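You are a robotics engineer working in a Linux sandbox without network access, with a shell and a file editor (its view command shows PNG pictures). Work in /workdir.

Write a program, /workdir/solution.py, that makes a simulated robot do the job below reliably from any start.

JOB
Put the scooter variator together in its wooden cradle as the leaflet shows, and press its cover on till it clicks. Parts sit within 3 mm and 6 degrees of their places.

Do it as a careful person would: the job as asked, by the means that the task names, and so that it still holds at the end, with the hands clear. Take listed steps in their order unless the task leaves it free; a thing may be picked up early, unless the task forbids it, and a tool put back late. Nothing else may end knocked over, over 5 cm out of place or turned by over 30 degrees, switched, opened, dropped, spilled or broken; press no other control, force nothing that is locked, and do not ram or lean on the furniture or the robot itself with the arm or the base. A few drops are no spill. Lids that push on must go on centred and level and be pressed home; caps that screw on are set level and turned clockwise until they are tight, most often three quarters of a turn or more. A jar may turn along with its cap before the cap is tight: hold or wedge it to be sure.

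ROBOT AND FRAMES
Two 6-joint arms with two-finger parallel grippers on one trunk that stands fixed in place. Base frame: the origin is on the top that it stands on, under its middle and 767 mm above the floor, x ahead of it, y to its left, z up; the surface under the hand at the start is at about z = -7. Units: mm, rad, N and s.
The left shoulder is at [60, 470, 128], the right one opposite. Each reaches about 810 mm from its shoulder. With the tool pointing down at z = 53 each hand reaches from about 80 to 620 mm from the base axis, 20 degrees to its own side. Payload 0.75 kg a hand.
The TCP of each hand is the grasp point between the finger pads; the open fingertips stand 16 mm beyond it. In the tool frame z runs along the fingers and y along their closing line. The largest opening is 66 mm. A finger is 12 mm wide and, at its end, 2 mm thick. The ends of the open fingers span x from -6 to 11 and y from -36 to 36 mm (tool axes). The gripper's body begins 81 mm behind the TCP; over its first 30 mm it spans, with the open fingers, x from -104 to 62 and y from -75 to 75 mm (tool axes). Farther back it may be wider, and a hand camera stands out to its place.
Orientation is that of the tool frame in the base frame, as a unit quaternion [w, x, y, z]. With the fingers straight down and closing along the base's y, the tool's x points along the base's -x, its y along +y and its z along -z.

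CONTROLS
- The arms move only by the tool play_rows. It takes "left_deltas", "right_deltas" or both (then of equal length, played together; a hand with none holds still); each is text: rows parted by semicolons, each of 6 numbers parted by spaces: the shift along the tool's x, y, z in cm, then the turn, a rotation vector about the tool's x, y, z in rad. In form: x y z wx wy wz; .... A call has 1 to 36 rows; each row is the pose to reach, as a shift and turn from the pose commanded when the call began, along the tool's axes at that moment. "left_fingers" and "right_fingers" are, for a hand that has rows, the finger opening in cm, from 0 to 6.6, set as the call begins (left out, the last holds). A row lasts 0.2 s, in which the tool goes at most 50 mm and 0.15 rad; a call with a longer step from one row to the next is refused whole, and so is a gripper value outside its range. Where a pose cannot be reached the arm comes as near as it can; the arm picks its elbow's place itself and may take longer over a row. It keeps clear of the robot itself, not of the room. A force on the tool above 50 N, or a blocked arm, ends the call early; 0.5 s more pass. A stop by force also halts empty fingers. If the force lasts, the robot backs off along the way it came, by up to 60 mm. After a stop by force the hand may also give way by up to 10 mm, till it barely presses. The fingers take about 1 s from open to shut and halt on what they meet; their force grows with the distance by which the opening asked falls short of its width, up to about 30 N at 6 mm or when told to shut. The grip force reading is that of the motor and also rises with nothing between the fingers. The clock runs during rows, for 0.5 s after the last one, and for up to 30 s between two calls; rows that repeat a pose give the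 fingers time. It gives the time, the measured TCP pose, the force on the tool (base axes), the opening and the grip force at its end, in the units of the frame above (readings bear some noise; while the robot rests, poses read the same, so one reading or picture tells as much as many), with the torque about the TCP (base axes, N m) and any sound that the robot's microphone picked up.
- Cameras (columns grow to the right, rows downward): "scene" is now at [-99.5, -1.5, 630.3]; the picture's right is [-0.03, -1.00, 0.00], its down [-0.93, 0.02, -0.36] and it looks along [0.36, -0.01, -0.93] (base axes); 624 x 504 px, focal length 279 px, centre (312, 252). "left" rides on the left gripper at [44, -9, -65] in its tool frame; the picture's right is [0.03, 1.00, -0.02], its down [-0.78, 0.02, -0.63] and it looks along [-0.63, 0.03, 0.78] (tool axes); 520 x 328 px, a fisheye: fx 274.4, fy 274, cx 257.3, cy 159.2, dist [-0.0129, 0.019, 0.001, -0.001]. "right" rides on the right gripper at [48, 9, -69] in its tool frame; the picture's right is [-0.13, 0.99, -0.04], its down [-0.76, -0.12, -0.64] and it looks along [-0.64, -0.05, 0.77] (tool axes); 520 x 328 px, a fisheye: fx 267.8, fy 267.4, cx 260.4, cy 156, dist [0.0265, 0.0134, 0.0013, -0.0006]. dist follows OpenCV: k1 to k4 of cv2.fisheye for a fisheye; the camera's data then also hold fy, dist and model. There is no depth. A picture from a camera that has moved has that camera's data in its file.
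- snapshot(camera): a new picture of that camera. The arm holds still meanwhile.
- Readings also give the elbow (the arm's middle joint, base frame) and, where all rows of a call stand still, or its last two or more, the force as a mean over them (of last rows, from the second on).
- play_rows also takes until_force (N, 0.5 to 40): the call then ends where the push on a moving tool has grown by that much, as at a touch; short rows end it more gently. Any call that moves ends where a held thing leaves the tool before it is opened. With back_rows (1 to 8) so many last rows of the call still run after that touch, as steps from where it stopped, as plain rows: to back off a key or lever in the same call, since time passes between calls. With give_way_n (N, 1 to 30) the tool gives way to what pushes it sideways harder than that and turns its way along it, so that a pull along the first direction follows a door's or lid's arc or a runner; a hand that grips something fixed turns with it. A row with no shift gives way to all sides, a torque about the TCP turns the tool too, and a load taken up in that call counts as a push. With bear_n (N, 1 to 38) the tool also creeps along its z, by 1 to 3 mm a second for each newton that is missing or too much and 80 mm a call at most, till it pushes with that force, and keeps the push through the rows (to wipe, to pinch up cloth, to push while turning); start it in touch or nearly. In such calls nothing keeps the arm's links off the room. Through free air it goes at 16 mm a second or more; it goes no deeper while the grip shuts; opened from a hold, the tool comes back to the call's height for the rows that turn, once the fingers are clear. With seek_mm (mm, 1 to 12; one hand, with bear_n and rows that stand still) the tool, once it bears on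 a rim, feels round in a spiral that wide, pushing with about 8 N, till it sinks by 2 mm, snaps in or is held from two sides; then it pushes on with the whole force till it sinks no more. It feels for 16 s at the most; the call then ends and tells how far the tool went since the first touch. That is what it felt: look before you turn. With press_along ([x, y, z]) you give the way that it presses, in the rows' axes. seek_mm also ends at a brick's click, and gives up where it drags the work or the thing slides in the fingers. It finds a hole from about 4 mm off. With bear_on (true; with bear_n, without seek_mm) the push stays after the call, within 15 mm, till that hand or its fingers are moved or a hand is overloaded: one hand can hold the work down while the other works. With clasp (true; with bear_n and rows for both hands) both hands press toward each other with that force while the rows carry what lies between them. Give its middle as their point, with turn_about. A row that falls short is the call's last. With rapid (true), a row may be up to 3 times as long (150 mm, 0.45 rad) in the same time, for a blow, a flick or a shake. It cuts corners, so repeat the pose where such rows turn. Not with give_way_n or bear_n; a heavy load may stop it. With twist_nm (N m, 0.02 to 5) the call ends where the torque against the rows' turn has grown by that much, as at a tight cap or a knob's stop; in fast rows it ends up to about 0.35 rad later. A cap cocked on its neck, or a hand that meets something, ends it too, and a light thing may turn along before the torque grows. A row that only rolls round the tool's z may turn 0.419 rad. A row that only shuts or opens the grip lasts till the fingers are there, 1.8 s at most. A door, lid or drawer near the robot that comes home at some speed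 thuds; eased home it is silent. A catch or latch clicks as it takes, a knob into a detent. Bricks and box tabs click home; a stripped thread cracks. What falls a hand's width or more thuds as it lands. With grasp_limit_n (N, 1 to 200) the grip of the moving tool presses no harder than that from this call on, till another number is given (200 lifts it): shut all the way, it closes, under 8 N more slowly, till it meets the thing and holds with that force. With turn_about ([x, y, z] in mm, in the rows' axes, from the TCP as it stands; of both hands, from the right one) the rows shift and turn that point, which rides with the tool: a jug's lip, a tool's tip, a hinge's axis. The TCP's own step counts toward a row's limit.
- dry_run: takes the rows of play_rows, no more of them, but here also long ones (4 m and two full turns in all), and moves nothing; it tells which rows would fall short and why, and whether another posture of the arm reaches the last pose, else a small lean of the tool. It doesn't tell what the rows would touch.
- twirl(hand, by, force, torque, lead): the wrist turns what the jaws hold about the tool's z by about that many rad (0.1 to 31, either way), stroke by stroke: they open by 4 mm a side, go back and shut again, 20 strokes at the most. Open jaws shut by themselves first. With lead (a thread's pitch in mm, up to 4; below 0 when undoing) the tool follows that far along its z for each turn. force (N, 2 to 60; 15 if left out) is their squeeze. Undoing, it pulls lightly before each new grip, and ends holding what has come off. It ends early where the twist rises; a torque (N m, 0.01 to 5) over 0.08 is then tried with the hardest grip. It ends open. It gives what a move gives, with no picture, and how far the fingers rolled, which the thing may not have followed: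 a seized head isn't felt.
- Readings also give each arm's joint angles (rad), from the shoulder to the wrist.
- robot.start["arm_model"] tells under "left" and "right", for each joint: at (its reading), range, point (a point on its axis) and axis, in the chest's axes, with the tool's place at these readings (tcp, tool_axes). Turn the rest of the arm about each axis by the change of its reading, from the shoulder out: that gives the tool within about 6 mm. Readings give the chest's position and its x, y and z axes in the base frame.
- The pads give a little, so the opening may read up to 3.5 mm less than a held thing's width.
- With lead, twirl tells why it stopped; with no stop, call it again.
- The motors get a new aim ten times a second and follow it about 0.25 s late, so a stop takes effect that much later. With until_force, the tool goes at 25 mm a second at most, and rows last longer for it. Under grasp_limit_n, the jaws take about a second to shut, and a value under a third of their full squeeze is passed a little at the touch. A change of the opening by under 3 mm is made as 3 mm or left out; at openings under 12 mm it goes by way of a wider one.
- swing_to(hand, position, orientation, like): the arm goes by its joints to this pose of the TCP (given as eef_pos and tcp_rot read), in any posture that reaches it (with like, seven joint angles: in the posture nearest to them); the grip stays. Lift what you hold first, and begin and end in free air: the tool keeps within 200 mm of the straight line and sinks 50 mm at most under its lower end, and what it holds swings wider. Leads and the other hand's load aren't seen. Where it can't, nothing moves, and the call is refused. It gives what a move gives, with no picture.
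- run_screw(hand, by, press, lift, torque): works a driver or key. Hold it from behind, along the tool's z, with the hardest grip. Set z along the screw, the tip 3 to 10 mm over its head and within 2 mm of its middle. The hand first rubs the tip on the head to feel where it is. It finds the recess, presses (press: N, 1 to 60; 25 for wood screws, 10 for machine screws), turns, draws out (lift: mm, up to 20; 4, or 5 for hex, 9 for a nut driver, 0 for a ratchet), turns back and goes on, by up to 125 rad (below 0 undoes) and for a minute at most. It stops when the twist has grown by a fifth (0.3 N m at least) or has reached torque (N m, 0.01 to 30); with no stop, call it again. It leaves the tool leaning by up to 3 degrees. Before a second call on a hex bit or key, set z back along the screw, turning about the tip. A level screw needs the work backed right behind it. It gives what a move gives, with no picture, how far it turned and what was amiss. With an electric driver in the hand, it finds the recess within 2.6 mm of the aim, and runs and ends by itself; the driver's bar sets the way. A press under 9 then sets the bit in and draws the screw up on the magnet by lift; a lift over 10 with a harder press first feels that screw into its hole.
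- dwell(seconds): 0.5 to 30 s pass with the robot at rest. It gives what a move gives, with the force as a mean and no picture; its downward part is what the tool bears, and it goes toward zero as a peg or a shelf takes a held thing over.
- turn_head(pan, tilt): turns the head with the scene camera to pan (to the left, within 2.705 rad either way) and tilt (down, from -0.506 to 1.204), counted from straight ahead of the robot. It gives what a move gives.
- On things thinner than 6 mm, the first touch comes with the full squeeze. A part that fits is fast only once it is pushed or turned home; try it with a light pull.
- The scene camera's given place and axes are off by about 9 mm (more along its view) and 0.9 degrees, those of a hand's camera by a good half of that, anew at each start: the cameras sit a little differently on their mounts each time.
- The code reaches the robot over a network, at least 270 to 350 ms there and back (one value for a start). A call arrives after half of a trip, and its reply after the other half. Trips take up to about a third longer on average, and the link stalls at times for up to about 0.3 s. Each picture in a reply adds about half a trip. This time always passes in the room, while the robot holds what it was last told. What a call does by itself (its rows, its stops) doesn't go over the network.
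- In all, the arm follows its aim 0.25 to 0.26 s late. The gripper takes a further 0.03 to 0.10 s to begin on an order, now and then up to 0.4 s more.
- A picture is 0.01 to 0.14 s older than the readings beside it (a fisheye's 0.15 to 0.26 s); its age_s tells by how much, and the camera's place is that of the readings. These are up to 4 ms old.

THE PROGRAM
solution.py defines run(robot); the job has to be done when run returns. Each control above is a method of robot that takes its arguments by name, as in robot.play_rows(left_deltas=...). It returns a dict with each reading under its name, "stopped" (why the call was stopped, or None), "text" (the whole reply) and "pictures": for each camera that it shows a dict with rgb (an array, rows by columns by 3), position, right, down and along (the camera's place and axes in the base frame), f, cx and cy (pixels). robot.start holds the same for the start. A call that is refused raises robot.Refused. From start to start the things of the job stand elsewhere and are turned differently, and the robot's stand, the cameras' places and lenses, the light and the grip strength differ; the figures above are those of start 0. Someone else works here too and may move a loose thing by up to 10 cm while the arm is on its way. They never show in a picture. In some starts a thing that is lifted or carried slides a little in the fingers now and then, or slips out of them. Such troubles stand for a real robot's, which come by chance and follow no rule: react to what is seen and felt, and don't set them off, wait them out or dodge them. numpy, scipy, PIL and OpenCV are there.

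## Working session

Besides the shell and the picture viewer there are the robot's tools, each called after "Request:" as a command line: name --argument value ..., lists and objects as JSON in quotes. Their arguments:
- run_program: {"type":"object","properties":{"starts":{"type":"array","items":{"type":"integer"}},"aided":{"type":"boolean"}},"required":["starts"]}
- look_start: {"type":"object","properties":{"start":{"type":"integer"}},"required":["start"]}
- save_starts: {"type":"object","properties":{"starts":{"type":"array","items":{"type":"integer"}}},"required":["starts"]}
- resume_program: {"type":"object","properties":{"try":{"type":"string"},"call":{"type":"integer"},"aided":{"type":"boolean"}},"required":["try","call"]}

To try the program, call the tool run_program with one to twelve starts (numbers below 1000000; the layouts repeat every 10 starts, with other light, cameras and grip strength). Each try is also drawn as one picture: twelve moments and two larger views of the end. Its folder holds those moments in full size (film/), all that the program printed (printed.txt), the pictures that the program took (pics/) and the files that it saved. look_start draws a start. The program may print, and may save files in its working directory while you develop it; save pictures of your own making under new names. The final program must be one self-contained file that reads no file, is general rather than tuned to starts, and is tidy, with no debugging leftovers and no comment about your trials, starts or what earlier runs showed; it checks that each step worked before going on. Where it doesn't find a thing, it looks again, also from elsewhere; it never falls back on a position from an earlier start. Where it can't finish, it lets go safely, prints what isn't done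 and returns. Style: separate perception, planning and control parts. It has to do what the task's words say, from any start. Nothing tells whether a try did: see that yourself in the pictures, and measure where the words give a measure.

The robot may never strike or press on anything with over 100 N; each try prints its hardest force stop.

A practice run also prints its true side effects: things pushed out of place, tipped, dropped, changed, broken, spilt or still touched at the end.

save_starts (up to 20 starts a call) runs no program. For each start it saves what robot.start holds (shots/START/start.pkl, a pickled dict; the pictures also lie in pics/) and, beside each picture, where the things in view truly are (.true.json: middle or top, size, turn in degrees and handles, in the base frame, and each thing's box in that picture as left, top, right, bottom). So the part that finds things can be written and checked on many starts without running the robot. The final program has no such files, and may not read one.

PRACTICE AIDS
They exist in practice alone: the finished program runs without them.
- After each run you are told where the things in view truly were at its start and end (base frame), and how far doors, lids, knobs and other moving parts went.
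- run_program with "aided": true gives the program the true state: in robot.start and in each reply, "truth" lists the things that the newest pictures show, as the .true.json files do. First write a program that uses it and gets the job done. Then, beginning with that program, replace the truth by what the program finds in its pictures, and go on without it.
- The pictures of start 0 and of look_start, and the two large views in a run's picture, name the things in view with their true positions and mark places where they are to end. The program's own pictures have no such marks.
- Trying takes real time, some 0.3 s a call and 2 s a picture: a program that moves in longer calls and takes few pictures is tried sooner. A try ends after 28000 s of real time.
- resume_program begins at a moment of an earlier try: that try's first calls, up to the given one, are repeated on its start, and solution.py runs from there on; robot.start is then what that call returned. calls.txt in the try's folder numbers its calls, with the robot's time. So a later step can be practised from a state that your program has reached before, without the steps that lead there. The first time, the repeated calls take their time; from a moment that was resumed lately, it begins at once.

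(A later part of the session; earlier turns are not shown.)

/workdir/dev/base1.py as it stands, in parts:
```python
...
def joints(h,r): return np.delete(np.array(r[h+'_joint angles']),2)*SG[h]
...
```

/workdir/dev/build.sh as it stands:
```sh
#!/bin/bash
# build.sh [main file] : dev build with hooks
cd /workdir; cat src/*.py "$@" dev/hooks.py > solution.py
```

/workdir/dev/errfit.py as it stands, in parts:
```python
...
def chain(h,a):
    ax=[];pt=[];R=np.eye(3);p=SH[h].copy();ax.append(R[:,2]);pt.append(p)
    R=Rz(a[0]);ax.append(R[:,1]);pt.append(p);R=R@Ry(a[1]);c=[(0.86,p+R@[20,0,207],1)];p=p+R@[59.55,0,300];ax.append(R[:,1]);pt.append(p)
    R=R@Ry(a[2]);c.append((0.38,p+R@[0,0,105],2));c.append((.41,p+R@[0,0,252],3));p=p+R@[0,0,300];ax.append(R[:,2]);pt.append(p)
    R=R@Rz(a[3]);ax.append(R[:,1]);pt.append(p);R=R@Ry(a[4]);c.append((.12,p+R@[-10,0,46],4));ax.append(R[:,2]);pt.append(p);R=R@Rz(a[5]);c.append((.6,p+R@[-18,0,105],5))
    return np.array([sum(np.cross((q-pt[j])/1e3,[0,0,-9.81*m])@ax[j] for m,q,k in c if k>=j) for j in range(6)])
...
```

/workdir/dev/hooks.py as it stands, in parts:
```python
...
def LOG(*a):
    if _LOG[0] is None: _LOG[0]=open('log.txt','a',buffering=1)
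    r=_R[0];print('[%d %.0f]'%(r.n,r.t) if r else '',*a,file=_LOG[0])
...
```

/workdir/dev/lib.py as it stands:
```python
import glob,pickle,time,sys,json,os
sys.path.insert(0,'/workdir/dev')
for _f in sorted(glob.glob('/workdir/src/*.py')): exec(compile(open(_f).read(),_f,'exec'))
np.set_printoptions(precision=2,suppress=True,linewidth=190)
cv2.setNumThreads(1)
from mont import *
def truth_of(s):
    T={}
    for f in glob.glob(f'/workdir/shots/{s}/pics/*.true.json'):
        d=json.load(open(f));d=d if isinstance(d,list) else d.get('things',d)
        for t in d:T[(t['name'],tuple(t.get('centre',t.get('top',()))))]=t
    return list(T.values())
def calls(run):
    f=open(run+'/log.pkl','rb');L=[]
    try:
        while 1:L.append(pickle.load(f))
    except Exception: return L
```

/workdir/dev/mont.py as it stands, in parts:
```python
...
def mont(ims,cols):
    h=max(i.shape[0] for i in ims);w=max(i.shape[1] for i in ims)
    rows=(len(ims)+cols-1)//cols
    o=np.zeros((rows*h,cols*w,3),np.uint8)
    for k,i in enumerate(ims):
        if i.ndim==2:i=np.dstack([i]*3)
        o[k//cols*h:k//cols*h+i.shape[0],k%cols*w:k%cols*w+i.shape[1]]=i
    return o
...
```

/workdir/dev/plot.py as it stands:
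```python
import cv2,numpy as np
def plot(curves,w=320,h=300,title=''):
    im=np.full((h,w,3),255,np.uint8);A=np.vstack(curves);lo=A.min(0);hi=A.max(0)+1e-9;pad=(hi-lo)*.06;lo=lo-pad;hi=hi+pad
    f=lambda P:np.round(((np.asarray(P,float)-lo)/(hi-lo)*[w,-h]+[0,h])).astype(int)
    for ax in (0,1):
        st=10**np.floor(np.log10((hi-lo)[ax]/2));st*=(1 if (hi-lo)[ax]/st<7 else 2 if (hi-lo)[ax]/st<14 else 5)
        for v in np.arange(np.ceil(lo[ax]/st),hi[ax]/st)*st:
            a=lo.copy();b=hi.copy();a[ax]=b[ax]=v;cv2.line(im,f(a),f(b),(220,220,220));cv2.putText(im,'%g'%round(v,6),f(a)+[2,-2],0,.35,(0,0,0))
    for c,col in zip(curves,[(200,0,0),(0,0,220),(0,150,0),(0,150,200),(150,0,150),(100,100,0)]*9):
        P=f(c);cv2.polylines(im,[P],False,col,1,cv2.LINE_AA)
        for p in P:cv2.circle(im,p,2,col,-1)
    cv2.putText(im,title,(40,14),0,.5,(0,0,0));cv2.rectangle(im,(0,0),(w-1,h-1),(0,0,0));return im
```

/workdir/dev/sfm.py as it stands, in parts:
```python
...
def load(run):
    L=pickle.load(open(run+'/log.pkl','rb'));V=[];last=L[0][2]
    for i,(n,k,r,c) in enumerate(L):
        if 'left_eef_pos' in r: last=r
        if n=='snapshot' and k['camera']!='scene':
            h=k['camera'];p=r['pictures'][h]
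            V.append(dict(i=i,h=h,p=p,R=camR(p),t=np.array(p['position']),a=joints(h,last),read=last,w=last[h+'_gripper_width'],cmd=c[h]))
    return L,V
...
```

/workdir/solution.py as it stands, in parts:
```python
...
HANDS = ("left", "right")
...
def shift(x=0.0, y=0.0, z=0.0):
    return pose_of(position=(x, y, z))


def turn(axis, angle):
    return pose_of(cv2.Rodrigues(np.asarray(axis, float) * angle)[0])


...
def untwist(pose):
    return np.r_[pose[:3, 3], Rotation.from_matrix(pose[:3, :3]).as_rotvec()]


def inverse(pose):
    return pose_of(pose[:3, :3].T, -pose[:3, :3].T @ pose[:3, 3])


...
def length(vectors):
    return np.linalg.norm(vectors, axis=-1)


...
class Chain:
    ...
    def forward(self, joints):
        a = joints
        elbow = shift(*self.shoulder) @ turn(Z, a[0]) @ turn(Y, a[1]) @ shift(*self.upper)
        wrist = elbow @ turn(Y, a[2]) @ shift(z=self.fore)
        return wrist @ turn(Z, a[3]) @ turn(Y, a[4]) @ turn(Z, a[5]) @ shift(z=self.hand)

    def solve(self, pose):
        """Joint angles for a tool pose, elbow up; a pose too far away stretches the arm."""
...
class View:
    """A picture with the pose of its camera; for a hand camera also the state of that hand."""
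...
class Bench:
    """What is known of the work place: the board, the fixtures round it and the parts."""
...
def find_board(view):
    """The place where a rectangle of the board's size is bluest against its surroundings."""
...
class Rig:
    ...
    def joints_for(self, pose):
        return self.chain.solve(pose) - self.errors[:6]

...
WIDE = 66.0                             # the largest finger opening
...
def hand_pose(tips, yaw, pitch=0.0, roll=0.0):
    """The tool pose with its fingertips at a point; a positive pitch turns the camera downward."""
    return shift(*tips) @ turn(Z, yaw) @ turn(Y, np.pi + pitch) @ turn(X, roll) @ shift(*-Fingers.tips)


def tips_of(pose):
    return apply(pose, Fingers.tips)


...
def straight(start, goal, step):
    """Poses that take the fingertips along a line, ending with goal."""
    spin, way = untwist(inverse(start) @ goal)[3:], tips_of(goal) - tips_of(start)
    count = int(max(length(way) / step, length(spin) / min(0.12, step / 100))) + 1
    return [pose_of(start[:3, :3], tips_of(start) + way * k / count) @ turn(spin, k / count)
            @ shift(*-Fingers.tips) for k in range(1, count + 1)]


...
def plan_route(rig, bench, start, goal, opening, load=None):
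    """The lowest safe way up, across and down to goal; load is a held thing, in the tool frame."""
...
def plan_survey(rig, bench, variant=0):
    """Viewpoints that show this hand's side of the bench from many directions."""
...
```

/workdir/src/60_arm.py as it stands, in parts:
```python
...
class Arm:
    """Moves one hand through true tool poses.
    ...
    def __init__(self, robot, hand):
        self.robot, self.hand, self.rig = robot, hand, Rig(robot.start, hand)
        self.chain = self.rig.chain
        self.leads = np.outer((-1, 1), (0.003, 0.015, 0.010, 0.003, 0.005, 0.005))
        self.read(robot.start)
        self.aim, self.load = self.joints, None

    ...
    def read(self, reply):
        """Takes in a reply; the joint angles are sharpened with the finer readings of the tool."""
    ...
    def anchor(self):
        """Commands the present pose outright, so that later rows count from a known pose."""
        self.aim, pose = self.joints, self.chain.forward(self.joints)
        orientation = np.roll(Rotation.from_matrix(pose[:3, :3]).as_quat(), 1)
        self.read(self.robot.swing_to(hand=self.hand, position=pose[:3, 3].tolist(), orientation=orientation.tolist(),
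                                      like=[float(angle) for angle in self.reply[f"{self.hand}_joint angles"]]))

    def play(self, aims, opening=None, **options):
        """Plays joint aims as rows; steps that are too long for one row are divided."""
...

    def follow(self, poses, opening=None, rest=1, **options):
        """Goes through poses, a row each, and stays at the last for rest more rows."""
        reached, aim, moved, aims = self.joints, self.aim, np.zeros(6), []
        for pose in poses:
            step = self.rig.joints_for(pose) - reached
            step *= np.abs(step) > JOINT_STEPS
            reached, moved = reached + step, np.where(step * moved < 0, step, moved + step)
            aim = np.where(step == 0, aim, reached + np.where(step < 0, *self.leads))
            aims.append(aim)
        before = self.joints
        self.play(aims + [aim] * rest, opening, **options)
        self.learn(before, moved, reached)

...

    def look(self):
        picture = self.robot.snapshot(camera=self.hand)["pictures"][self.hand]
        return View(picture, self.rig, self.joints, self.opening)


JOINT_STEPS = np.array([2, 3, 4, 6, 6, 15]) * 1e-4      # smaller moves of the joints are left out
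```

View /workdir/view/m0.png

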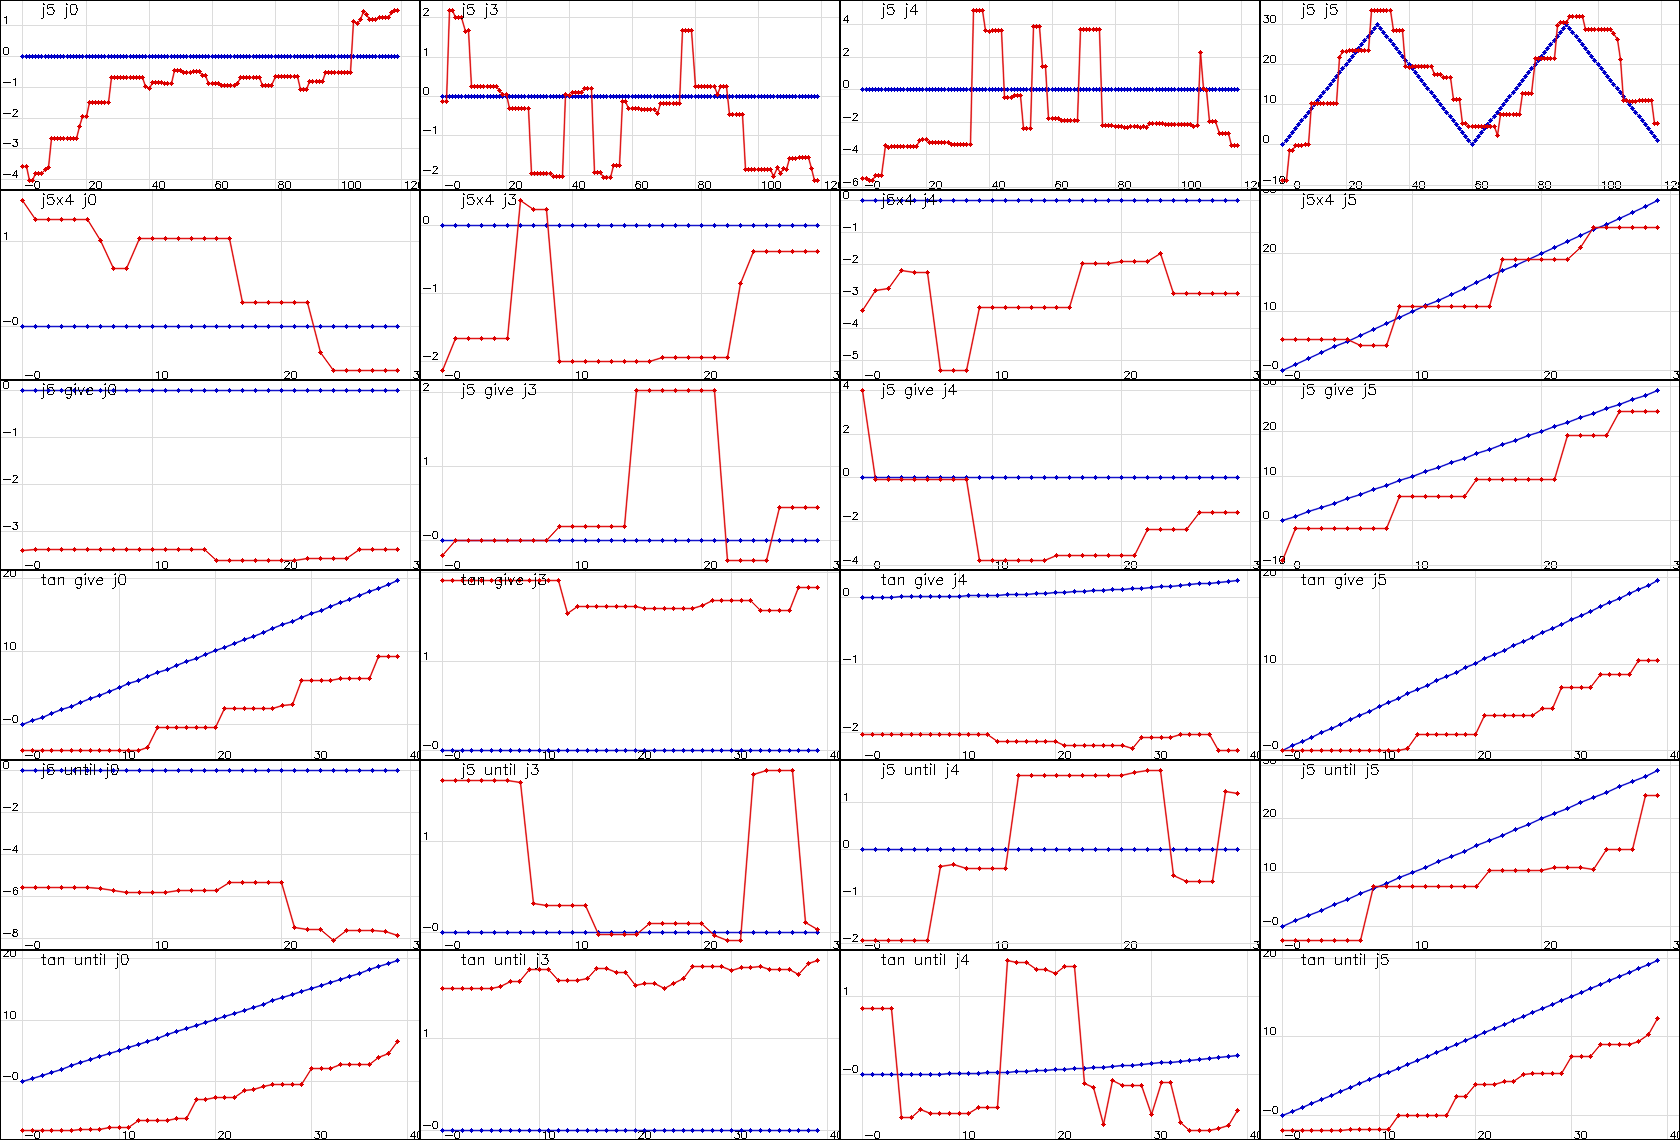

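```bash
cd /workdir
python3 - <<'E'
p='src/60_arm.py';s=open(p).read()
s=s.replace("        self.leads = np.outer((-1, 1), (0.003, 0.015, 0.010, 0.003, 0.005, 0.005))\n","        self.sag, self.slack = np.array([0, 12, 6, 0, 0, 0]) / 1000, np.array([2.5, 12, 8, 2, 2.5, 2]) / 1000\n")
a=s.index("    def follow(");b=s.index("    def look(")
s=s[:a]+'''    def follow(self, poses, opening=None, **options):
        """Goes through poses in free air, a row each."""
        reached, ways, aims = self.joints, np.zeros(6), []
        for pose in poses:
            step = self.rig.joints_for(pose) - reached
            moving = np.abs(step) > 0.001
            reached, ways = reached + step * moving, np.where(moving, np.sign(step), ways)
            aims.append(reached - self.sag + ways * self.slack)
        self.play(aims + aims[-1:], opening, **options)
        miss = np.clip(self.joints - reached, -0.012, 0.012) * np.abs(ways)
        self.sag += miss * (0.1, 0.5, 0.4, 0.1, 0.1, 0.1)
        self.slack = np.maximum(self.slack - 0.1 * miss * ways, 0)

    def nudge(self, move, **options):
        """Shifts the command; unlike a change of its orientation, that hardly shakes the hand."""
        self.play([self.chain.solve(shift(*move) @ self.chain.forward(self.aim))], **options)

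'''+s[b:]
s=s[:s.index("JOINT_STEPS =")]
open(p,'w').write(s)
E
cat > dev/x2.py <<'E'
def run(robot):
    arms={h:Arm(robot,h) for h in HANDS};rec=[];s=int(_os.getcwd().split('start')[-1])
    board=find_board(View(robot.start['pictures']['scene']))
    bench=Bench(board,[a.chain.shoulder for a in arms.values()]);views=[]
    def go(a,p,more=()):
        r=plan_route(a.rig,bench,a.pose,p,WIDE)
        if r is None: LOG('no route');return False
        a.follow(r+list(more));return True
    park={h:hand_pose((290,440*s,170),0) for h,s in zip(HANDS,(1,-1))}
    for h,a in arms.items():
        a.anchor();go(a,park[h])
    for h in ('right','left'):
        a=arms[h]
        for p in plan_survey(a.rig,bench):
            if go(a,p): views.append(a.look())
        if h=='right': go(a,park[h])
        LOG(a.sag*1e3,a.slack*1e3)
    _pk.dump(([(v.rig.hand,v.picture,v.joints,v.opening) for v in views],robot.start),open('survey.pkl','wb'))
    rng=np.random.default_rng(s)
    for k in range(8):
        mode=k%4;p=hand_pose(board.position+[rng.uniform(-40,40),rng.uniform(-40,40)+200*(k>3)*(s%2),75],rng.uniform(-2,0));hi=shift(z=20)@p
        if not go(a,shift(z=35)@p,straight(shift(z=35)@p,hi,6)): continue
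        rad=turn(Z,a.joints[0])[:3,0];B=np.array([rad,np.cross(Z,rad),Z]);E=[B@(tips_of(a.pose)-tips_of(p))];w=np.sign(a.aim[0]-a.joints[0])
        for i in range(8):
            e=E[-1];z=20-2.5*(i+1)
            if mode==0: a.follow([shift(z=z)@p])
            elif mode==1: a.nudge(B.T@[-.5*e[0],-.9*e[1],min(0,z-e[2])])
            elif mode==2:
                t=-.6*e[1]*(abs(e[1])>.25)
                if t*w<0: w=-w;t+=w*1.0
                a.nudge(B.T@[-.35*e[0],t,min(0,.6*(z-e[2])-.4*2.5)])
            else: a.nudge(B.T@[-.5*e[0],-.9*e[1],min(0,.6*(z-e[2])-.4*2.5)],give_way_n=30)
            E.append(B@(tips_of(a.pose)-tips_of(p)))
        rec.append((mode,length((tips_of(p)-a.chain.shoulder)[:2]),np.array(E),untwist(inverse(p)@a.pose)[3:]))
    _pk.dump(rec,open('rec.pkl','wb'))
E
dev/build.sh dev/x2.py
cat > dev/t.py <<'E'
from lib import *
from plot import plot
ims=[];rec=sum((pickle.load(open(r+'/rec.pkl','rb')) for r in sys.argv[1:]),[])
for m in range(4):
    R=[r for r in rec if r[0]==m];E=np.array([r[2] for r in R]);E[:,:,2]-=20-2.5*np.arange(9)
    print(m,len(R),'rms by step\n',np.sqrt((E**2).mean(0)).T,'rot',np.sqrt(np.mean([r[3]**2 for r in R],0))*1e3)
    ims+=[plot([np.c_[np.arange(9),e[:,j]] for e in E],w=420,h=220,title=f'mode {m} '+'rtz'[j]) for j in range(3)]
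cv2.imwrite('view/m0.png',mont(ims,3))
E
```

```text
(no output)
```

Request:
run_program --starts '[21,22,23,24,26,28]' --aided true

```text
start 21: the program ran to its end; ended at 213 s after 133 calls; force stops 0; side effects: none; picture: runs/011_start21/film.png
truly, at the start (base frame, mm): yellow roller middle [209.0, 223.0, 19.0], turned -156.0 degrees; yellow roller middle [194.0, 185.0, 19.0], turned -173.0 degrees; yellow roller middle [220.0, 129.0, 19.0], turned -7.0 degrees; yellow roller middle [245.0, 239.0, 19.0], turned 10.0 degrees; yellow roller middle [155.0, 271.0, 19.0], turned 171.0 degrees; yellow roller middle [277.0, 136.0, 19.0], turned 173.0 degrees; ramp plate middle [238.0, -76.0, 25.0], turned -49.0 degrees; slide piece middle [156.0, -21.0, 5.0], turned 71.0 degrees; slide piece middle [158.0, 144.0, 17.0], turned -56.0 degrees; slide piece middle [272.0, 185.0, 17.0], turned 29.0 degrees; variator cover middle [332.0, -135.0, 24.0], turned 160.0 degrees; variator pulley middle [270.0, 32.0, 31.0], turned -83.0 degrees; blue parts board middle [270.0, 32.0, 11.0], turned -83.0 degrees; variator leaflet middle [490.0, 48.0, 136.0], turned -83.0 degrees; rag middle [294.0, -404.0, 17.0], its own corners [[288.0, -393.0, 9.0], [322.0, -415.0, 0.0], [451.0, -370.0, 0.0], [222.0, -331.0, 5.0]], 45% lying open
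truly, at the end (base frame, mm): yellow roller middle [209.0, 223.0, 19.0], turned -156.0 degrees; yellow roller middle [194.0, 185.0, 19.0], turned -173.0 degrees; yellow roller middle [220.0, 129.0, 19.0], turned -7.0 degrees; yellow roller middle [245.0, 239.0, 19.0], turned 10.0 degrees; yellow roller middle [155.0, 271.0, 19.0], turned 171.0 degrees; yellow roller middle [277.0, 136.0, 19.0], turned 173.0 degrees; ramp plate middle [238.0, -76.0, 25.0], turned -49.0 degrees; slide piece middle [156.0, -21.0, 5.0], turned 71.0 degrees; slide piece middle [158.0, 144.0, 17.0], turned -56.0 degrees; slide piece middle [272.0, 185.0, 17.0], turned 29.0 degrees; variator cover middle [332.0, -135.0, 24.0], turned 160.0 degrees; rag middle [294.0, -404.0, 17.0], its own corners [[288.0, -393.0, 9.0], [322.0, -415.0, 0.0], [451.0, -370.0, 0.0], [222.0, -331.0, 5.0]], 45% lying open; variator pulley middle [270.0, 32.0, 31.0], turned -83.0 degrees; blue parts board middle [270.0, 32.0, 11.0], turned -83.0 degrees; variator leaflet middle [490.0, 48.0, 136.0], turned -83.0 degrees

start 22: the program ran to its end; ended at 166 s after 105 calls; force stops 0; side effects: none; picture: runs/011_start22/film.png
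truly, at the start (base frame, mm): yellow roller middle [183.0, 130.0, 11.0], turned -169.0 degrees; yellow roller middle [160.0, 15.0, 11.0], turned -84.0 degrees; yellow roller middle [310.0, -87.0, 11.0], turned 121.0 degrees; yellow roller middle [204.0, 224.0, 11.0], turned -8.0 degrees; yellow roller middle [208.0, 172.0, 11.0], turned 177.0 degrees; yellow roller middle [263.0, 127.0, 11.0], turned 109.0 degrees; ramp plate middle [224.0, -84.0, 17.0], turned -139.0 degrees; slide piece middle [177.0, 177.0, 9.0], turned -178.0 degrees; slide piece middle [147.0, 229.0, 9.0], turned -51.0 degrees; slide piece middle [115.0, 174.0, -2.0], turned 29.0 degrees; variator cover middle [300.0, -172.0, 16.0], turned 74.0 degrees; variator leaflet middle [473.0, 36.0, 128.0], turned -84.0 degrees; variator pulley middle [253.0, 21.0, 23.0], turned -84.0 degrees; blue parts board middle [253.0, 22.0, 3.0], turned -84.0 degrees; rag middle [273.0, -414.0, 9.0], its own corners [[267.0, -404.0, 0.0], [301.0, -426.0, -9.0], [431.0, -382.0, -8.0], [202.0, -341.0, -4.0]], 45% lying open; drive plate middle [694.0, -252.0, 7.0], turned -86.0 degrees
truly, at the end (base frame, mm): yellow roller middle [183.0, 130.0, 11.0], turned -169.0 degrees; yellow roller middle [160.0, 15.0, 11.0], turned -84.0 degrees; yellow roller middle [310.0, -87.0, 11.0], turned 121.0 degrees; yellow roller middle [204.0, 224.0, 11.0], turned -8.0 degrees; yellow roller middle [208.0, 172.0, 11.0], turned 177.0 degrees; yellow roller middle [263.0, 127.0, 11.0], turned 109.0 degrees; ramp plate middle [224.0, -84.0, 17.0], turned -139.0 degrees; slide piece middle [177.0, 177.0, 9.0], turned -178.0 degrees; slide piece middle [147.0, 229.0, 9.0], turned -51.0 degrees; slide piece middle [115.0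, 174.0, -2.0], turned 29.0 degrees; variator cover middle [300.0, -172.0, 16.0], turned 74.0 degrees; rag middle [273.0, -414.0, 9.0], its own corners [[267.0, -404.0, 0.0], [301.0, -426.0, -9.0], [431.0, -382.0, -8.0], [202.0, -341.0, -4.0]], 45% lying open; variator pulley middle [253.0, 21.0, 23.0], turned -84.0 degrees; blue parts board middle [253.0, 22.0, 3.0], turned -84.0 degrees; variator leaflet middle [539.0, -104.0, 128.0], turned -99.0 degrees; cylinder head middle [709.0, 224.0, 44.0], turned -42.0 degrees

start 23: the program ran to its end; ended at 212 s after 133 calls; force stops 0; side effects: none; picture: runs/011_start23/film.png
truly, at the start (base frame, mm): yellow roller middle [188.0, 245.0, 19.0], turned -160.0 degrees; yellow roller middle [197.0, 193.0, 19.0], turned 176.0 degrees; yellow roller middle [238.0, 145.0, 19.0], turned -2.0 degrees; yellow roller middle [272.0, 247.0, 19.0], turned -180.0 degrees; yellow roller middle [275.0, 197.0, 19.0], turned 0.0 degrees; yellow roller middle [298.0, 148.0, 19.0], turned -163.0 degrees; ramp plate middle [242.0, -90.0, 26.0], turned 9.0 degrees; slide piece middle [126.0, 297.0, 4.0], turned -3.0 degrees; slide piece middle [194.0, 316.0, 5.0], turned -167.0 degrees; slide piece middle [398.0, 328.0, 4.0], turned -102.0 degrees; variator cover middle [365.0, -163.0, 25.0], turned 93.0 degrees; variator pulley middle [287.0, 28.0, 32.0], turned -86.0 degrees; blue parts board middle [287.0, 28.0, 11.0], turned -86.0 degrees; variator leaflet middle [507.0, 33.0, 132.0], turned -86.0 degrees
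truly, at the end (base frame, mm): yellow roller middle [188.0, 245.0, 19.0], turned -160.0 degrees; yellow roller middle [197.0, 193.0, 19.0], turned 176.0 degrees; yellow roller middle [238.0, 145.0, 19.0], turned -2.0 degrees; yellow roller middle [272.0, 247.0, 19.0], turned -180.0 degrees; yellow roller middle [275.0, 197.0, 19.0], turned 0.0 degrees; yellow roller middle [298.0, 148.0, 19.0], turned -163.0 degrees; ramp plate middle [242.0, -90.0, 26.0], turned 9.0 degrees; slide piece middle [126.0, 297.0, 4.0], turned -3.0 degrees; slide piece middle [194.0, 316.0, 5.0], turned -167.0 degrees; slide piece middle [398.0, 328.0, 4.0], turned -102.0 degrees; variator cover middle [365.0, -163.0, 25.0], turned 93.0 degrees; rag middle [288.0, -408.0, 16.0], its own corners [[283.0, -397.0, 7.0], [316.0, -421.0, -2.0], [447.0, -383.0, -1.0], [220.0, -332.0, 3.0]], 45% lying open; variator pulley middle [287.0, 28.0, 32.0], turned -86.0 degrees; blue parts board middle [287.0, 28.0, 11.0], turned -86.0 degrees; variator leaflet middle [507.0, 33.0, 132.0], turned -86.0 degrees; cylinder head middle [704.0, 219.0, 49.0], turned -93.0 degrees

start 24: the program ran to its end; ended at 219 s after 133 calls; force stops 0; side effects: none; picture: runs/011_start24/film.png
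truly, at the start (base frame, mm): yellow roller middle [227.0, 199.0, 12.0], turned 96.0 degrees; yellow roller middle [190.0, 187.0, 12.0], turned -168.0 degrees; yellow roller middle [174.0, 144.0, 12.0], turned -174.0 degrees; yellow roller middle [223.0, 237.0, 12.0], turned 7.0 degrees; yellow roller middle [323.0, 178.0, 12.0], turned -124.0 degrees; yellow roller middle [232.0, 150.0, 12.0], turned -171.0 degrees; ramp plate middle [208.0, -80.0, 19.0], turned 60.0 degrees; slide piece middle [76.0, 205.0, -1.0], turned 116.0 degrees; slide piece middle [164.0, 241.0, 11.0], turned 97.0 degrees; slide piece middle [130.0, 182.0, 11.0], turned 174.0 degrees; variator cover middle [325.0, -142.0, 18.0], turned -65.0 degrees; variator leaflet middle [477.0, 38.0, 122.0], turned -84.0 degrees; variator pulley middle [245.0, 34.0, 25.0], turned -84.0 degrees; blue parts board middle [245.0, 34.0, 4.0], turned -84.0 degrees; drive plate middle [607.0, -275.0, 9.0], turned -50.0 degrees; rag middle [265.0, -401.0, 10.0], its own corners [[259.0, -391.0, 1.0], [292.0, -414.0, -8.0], [422.0, -370.0, -7.0], [193.0, -328.0, -3.0]], 45% lying open
truly, at the end (base frame, mm): yellow roller middle [227.0, 199.0, 12.0], turned 96.0 degrees; yellow roller middle [190.0, 187.0, 12.0], turned -168.0 degrees; yellow roller middle [174.0, 144.0, 12.0], turned -174.0 degrees; yellow roller middle [223.0, 237.0, 12.0], turned 7.0 degrees; yellow roller middle [323.0, 178.0, 12.0], turned -124.0 degrees; yellow roller middle [232.0, 150.0, 12.0], turned -171.0 degrees; ramp plate middle [208.0, -80.0, 19.0], turned 60.0 degrees; slide piece middle [76.0, 205.0, -1.0], turned 116.0 degrees; slide piece middle [164.0, 241.0, 11.0], turned 97.0 degrees; slide piece middle [130.0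, 182.0, 11.0], turned 174.0 degrees; variator cover middle [325.0, -142.0, 18.0], turned -65.0 degrees; variator pulley middle [245.0, 34.0, 25.0], turned -84.0 degrees; blue parts board middle [245.0, 34.0, 4.0], turned -84.0 degrees; rag middle [265.0, -401.0, 10.0], its own corners [[259.0, -391.0, 1.0], [292.0, -414.0, -8.0], [422.0, -370.0, -7.0], [193.0, -328.0, -3.0]], 45% lying open; variator leaflet middle [477.0, 38.0, 122.0], turned -84.0 degrees; drive plate middle [607.0, -275.0, 9.0], turned -50.0 degrees

start 26: the program ran to its end; ended at 210 s after 133 calls; force stops 0; side effects: none; picture: runs/011_start26/film.png
truly, at the start (base frame, mm): yellow roller middle [167.0, 275.0, 16.0], turned -140.0 degrees; yellow roller middle [234.0, 255.0, 16.0], turned -8.0 degrees; yellow roller middle [219.0, 207.0, 16.0], turned -85.0 degrees; yellow roller middle [269.0, 296.0, 16.0], turned 175.0 degrees; yellow roller middle [293.0, 255.0, 16.0], turned -169.0 degrees; yellow roller middle [235.0, 341.0, 16.0], turned -68.0 degrees; ramp plate middle [263.0, -31.0, 23.0], turned -21.0 degrees; slide piece middle [277.0, 213.0, 14.0], turned 174.0 degrees; slide piece middle [211.0, 304.0, 14.0], turned 173.0 degrees; slide piece middle [370.0, 8.0, 14.0], turned -23.0 degrees; variator cover middle [365.0, -69.0, 22.0], turned 85.0 degrees; rag middle [297.0, -339.0, 14.0], its own corners [[291.0, -329.0, 5.0], [325.0, -352.0, -4.0], [455.0, -311.0, -3.0], [227.0, -264.0, 1.0]], 45% lying open; variator pulley middle [287.0, 97.0, 29.0], turned -85.0 degrees; variator leaflet middle [512.0, 96.0, 125.0], turned -85.0 degrees; blue parts board middle [287.0, 97.0, 8.0], turned -85.0 degrees; drive plate middle [669.0, -198.0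, 14.0], turned -77.0 degrees
truly, at the end (base frame, mm): yellow roller middle [167.0, 275.0, 16.0], turned -140.0 degrees; yellow roller middle [234.0, 255.0, 16.0], turned -8.0 degrees; yellow roller middle [219.0, 207.0, 16.0], turned -85.0 degrees; yellow roller middle [269.0, 296.0, 16.0], turned 175.0 degrees; yellow roller middle [293.0, 255.0, 16.0], turned -169.0 degrees; yellow roller middle [235.0, 341.0, 16.0], turned -68.0 degrees; ramp plate middle [263.0, -31.0, 23.0], turned -21.0 degrees; slide piece middle [277.0, 213.0, 14.0], turned 174.0 degrees; slide piece middle [211.0, 304.0, 14.0], turned 173.0 degrees; slide piece middle [370.0, 8.0, 14.0], turned -23.0 degrees; variator cover middle [365.0, -69.0, 22.0], turned 85.0 degrees; variator pulley middle [287.0, 97.0, 29.0], turned -85.0 degrees; blue parts board middle [287.0, 97.0, 8.0], turned -85.0 degrees; variator leaflet middle [512.0, 96.0, 125.0], turned -85.0 degrees; rag middle [297.0, -339.0, 14.0], its own corners [[291.0, -329.0, 5.0], [325.0, -352.0, -4.0], [455.0, -311.0, -3.0], [227.0, -264.0, 1.0]], 45% lying open; clutch drum middle [752.0, 15.0, 45.0], turned -45.0 degrees

start 28: the program ran to its end; ended at 216 s after 133 calls; force stops 0; side effects: none; picture: runs/011_start28/film.png
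truly, at the start (base frame, mm): yellow roller middle [149.0, 246.0, 14.0], turned -137.0 degrees; yellow roller middle [184.0, 202.0, 14.0], turned -83.0 degrees; yellow roller middle [189.0, 155.0, 14.0], turned -173.0 degrees; yellow roller middle [212.0, 267.0, 14.0], turned 172.0 degrees; yellow roller middle [221.0, 204.0, 14.0], turned 175.0 degrees; yellow roller middle [247.0, 161.0, 14.0], turned 11.0 degrees; ramp plate middle [225.0, -71.0, 21.0], turned -100.0 degrees; slide piece middle [178.0, 271.0, 12.0], turned 179.0 degrees; slide piece middle [256.0, 334.0, 1.0], turned -105.0 degrees; slide piece middle [349.0, 41.0, 12.0], turned 105.0 degrees; variator cover middle [342.0, -157.0, 20.0], turned 9.0 degrees; variator pulley middle [260.0, 46.0, 27.0], turned -83.0 degrees; blue parts board middle [260.0, 46.0, 6.0], turned -83.0 degrees; variator leaflet middle [487.0, 53.0, 117.0], turned -84.0 degrees; rag middle [283.0, -389.0, 12.0], its own corners [[277.0, -379.0, 3.0], [311.0, -401.0, -6.0], [440.0, -356.0, -5.0], [211.0, -316.0, -1.0]], 45% lying open
truly, at the end (base frame, mm): yellow roller middle [149.0, 246.0, 14.0], turned -137.0 degrees; yellow roller middle [184.0, 202.0, 14.0], turned -83.0 degrees; yellow roller middle [189.0, 155.0, 14.0], turned -173.0 degrees; yellow roller middle [212.0, 267.0, 14.0], turned 172.0 degrees; yellow roller middle [221.0, 204.0, 14.0], turned 175.0 degrees; yellow roller middle [247.0, 161.0, 14.0], turned 11.0 degrees; ramp plate middle [225.0, -71.0, 21.0], turned -100.0 degrees; slide piece middle [178.0, 271.0, 12.0], turned 179.0 degrees; slide piece middle [256.0, 334.0, 1.0], turned -105.0 degrees; slide piece middle [349.0, 41.0, 12.0], turned 105.0 degrees; variator cover middle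 [342.0, -157.0, 20.0], turned 9.0 degrees; variator pulley middle [260.0, 46.0, 27.0], turned -83.0 degrees; blue parts board middle [260.0, 46.0, 6.0], turned -83.0 degrees; rag middle [283.0, -389.0, 12.0], its own corners [[277.0, -379.0, 3.0], [311.0, -401.0, -6.0], [440.0, -356.0, -5.0], [211.0, -316.0, -1.0]], 45% lying open; variator leaflet middle [487.0, 53.0, 117.0], turned -84.0 degrees; drive plate middle [647.0, -282.0, 12.0], turned -69.0 degrees
```

```bash
cd /workdir; python3 dev/t.py runs/011_*; cat runs/011_*/log.txt | cut -c1-150
```

```text
0 12 rms by step
 [[0.77 0.32 0.64 0.77 0.66 0.51 0.58 0.69 0.57]
 [0.74 0.79 0.67 0.44 0.38 0.48 0.45 0.49 0.54]
 [2.18 1.8  1.68 1.25 1.45 1.27 0.94 1.59 1.14]] rot [2.81 2.75 1.48]
1 12 rms by step
 [[0.67 0.53 0.67 0.27 0.71 0.54 0.4  0.53 0.56]
 [1.12 0.92 0.58 0.56 0.4  0.4  0.43 0.45 0.4 ]
 [2.13 0.98 0.8  1.3  1.15 0.52 0.58 0.66 0.74]] rot [2.36 1.34 3.69]
2 12 rms by step
 [[0.84 0.56 0.43 0.4  0.44 0.32 0.37 0.39 0.42]
 [0.62 0.63 0.53 0.51 0.41 0.34 0.42 0.48 0.44]
 [1.32 0.93 0.47 0.78 0.81 0.5  0.58 0.43 0.5 ]] rot [2.6  3.72 4.02]
3 12 rms by step
 [[0.47 0.53 0.37 0.39 0.35 0.38 0.44 0.33 0.37]
 [0.86 0.74 0.59 0.49 0.44 0.38 0.37 0.33 0.32]
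 [2.27 0.94 0.92 0.52 0.94 0.75 0.54 0.54 0.6 ]] rot [2.29 3.83 3.3 ]
[33 65] [-0.89  9.98  4.86 -0.71 -0.27 -0.56] [0.73 6.19 7.17 3.24 3.39 2.98]
[61 114] [-0.33  9.65  8.26  0.34 -1.2   0.05] [2.16 6.35 8.34 4.84 4.31 4.39]
[133 213] end; cpu 4
[4 14] no route
[4 14] no route
[4 14] no route
[4 14] no route
[5 16] [ 0.7  12.12  8.05 -0.03 -0.43  1.19] [ 3.2  11.98  7.54  1.33  2.58  3.19]
[33 67] [-0.01 19.82  8.63 -0.38  1.08 -0.68] [ 0.75 12.94  5.43  3.01  2.57  3.87]
[105 166] end; cpu 4
[33 63] [ 0.17 12.38  4.72 -1.4   0.33  0.84] [2.14 6.02 5.88 3.71 3.76 2.25]
[61 112] [ 0.24  7.63  7.16  0.26 -0.36  0.69] [1.45 7.01 6.83 3.56 1.75 2.42]
[133 212] end; cpu 4
[33 66] [-0.45  9.58  6.48 -0.88  0.06  1.27] [2.3  5.98 4.75 3.86 3.24 5.42]
[61 120] [-0.14  7.6   7.58 -0.36 -0.52  0.42] [1.87 6.13 7.39 3.51 3.74 3.38]
[133 219] end; cpu 4
[33 61] [-1.6  10.17  5.69 -0.74  1.11 -1.1 ] [2.34 7.73 5.75 3.88 3.97 3.91]
[61 110] [-0.73  6.89  5.95  0.93 -0.4   0.4 ] [2.13 4.91 5.53 4.14 3.15 2.52]
[133 210] end; cpu 4
[33 65] [-1.48  4.5  12.42 -1.12 -0.01 -0.72] [ 1.46  7.14 10.04  2.88  4.25  2.3 ]
[61 115] [ 0.75  3.79  9.2   1.21 -0.58  1.4 ] [2.52 7.44 8.45 3.9  3.72 3.27]
[133 216] end; cpu 4
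```

```bash
cd /workdir; ls; wc -l src/* dev/*; ls runs
```

```text
dev
pics
runs
shots
solution.py
src
start0
view
   32 src/00_head.py
  105 src/10_geometry.py
  301 src/15_shapes.py
  128 src/20_views.py
  102 src/25_fit.py
   67 src/28_bench.py
  156 src/30_calibration.py
  100 src/50_plan.py
   81 src/60_arm.py
   28 dev/base0.py
   57 dev/base1.py
    3 dev/build.sh
   91 dev/cal1.py
   20 dev/cal1b.py
   46 dev/cal1c.py
   39 dev/dims.py
   47 dev/errfit.py
   36 dev/fing.py
   11 dev/fr.py
   32 dev/hooks.py
   11 dev/kin0.py
   17 dev/lib.py
   17 dev/mkcal.py
   28 dev/mont.py
   12 dev/plot.py
   27 dev/prof.py
  101 dev/sfm.py
    8 dev/t.py
   25 dev/x1.py
   35 dev/x2.py
 1763 total
002_start5
003_start0
004_start0
005_start0
005_start3
005_start4
006_start0
007_start20
008_start20
009_start20
009_start30
009_start40
010_start20
010_start30
011_start21
011_start22
011_start23
011_start24
011_start26
011_start28
```

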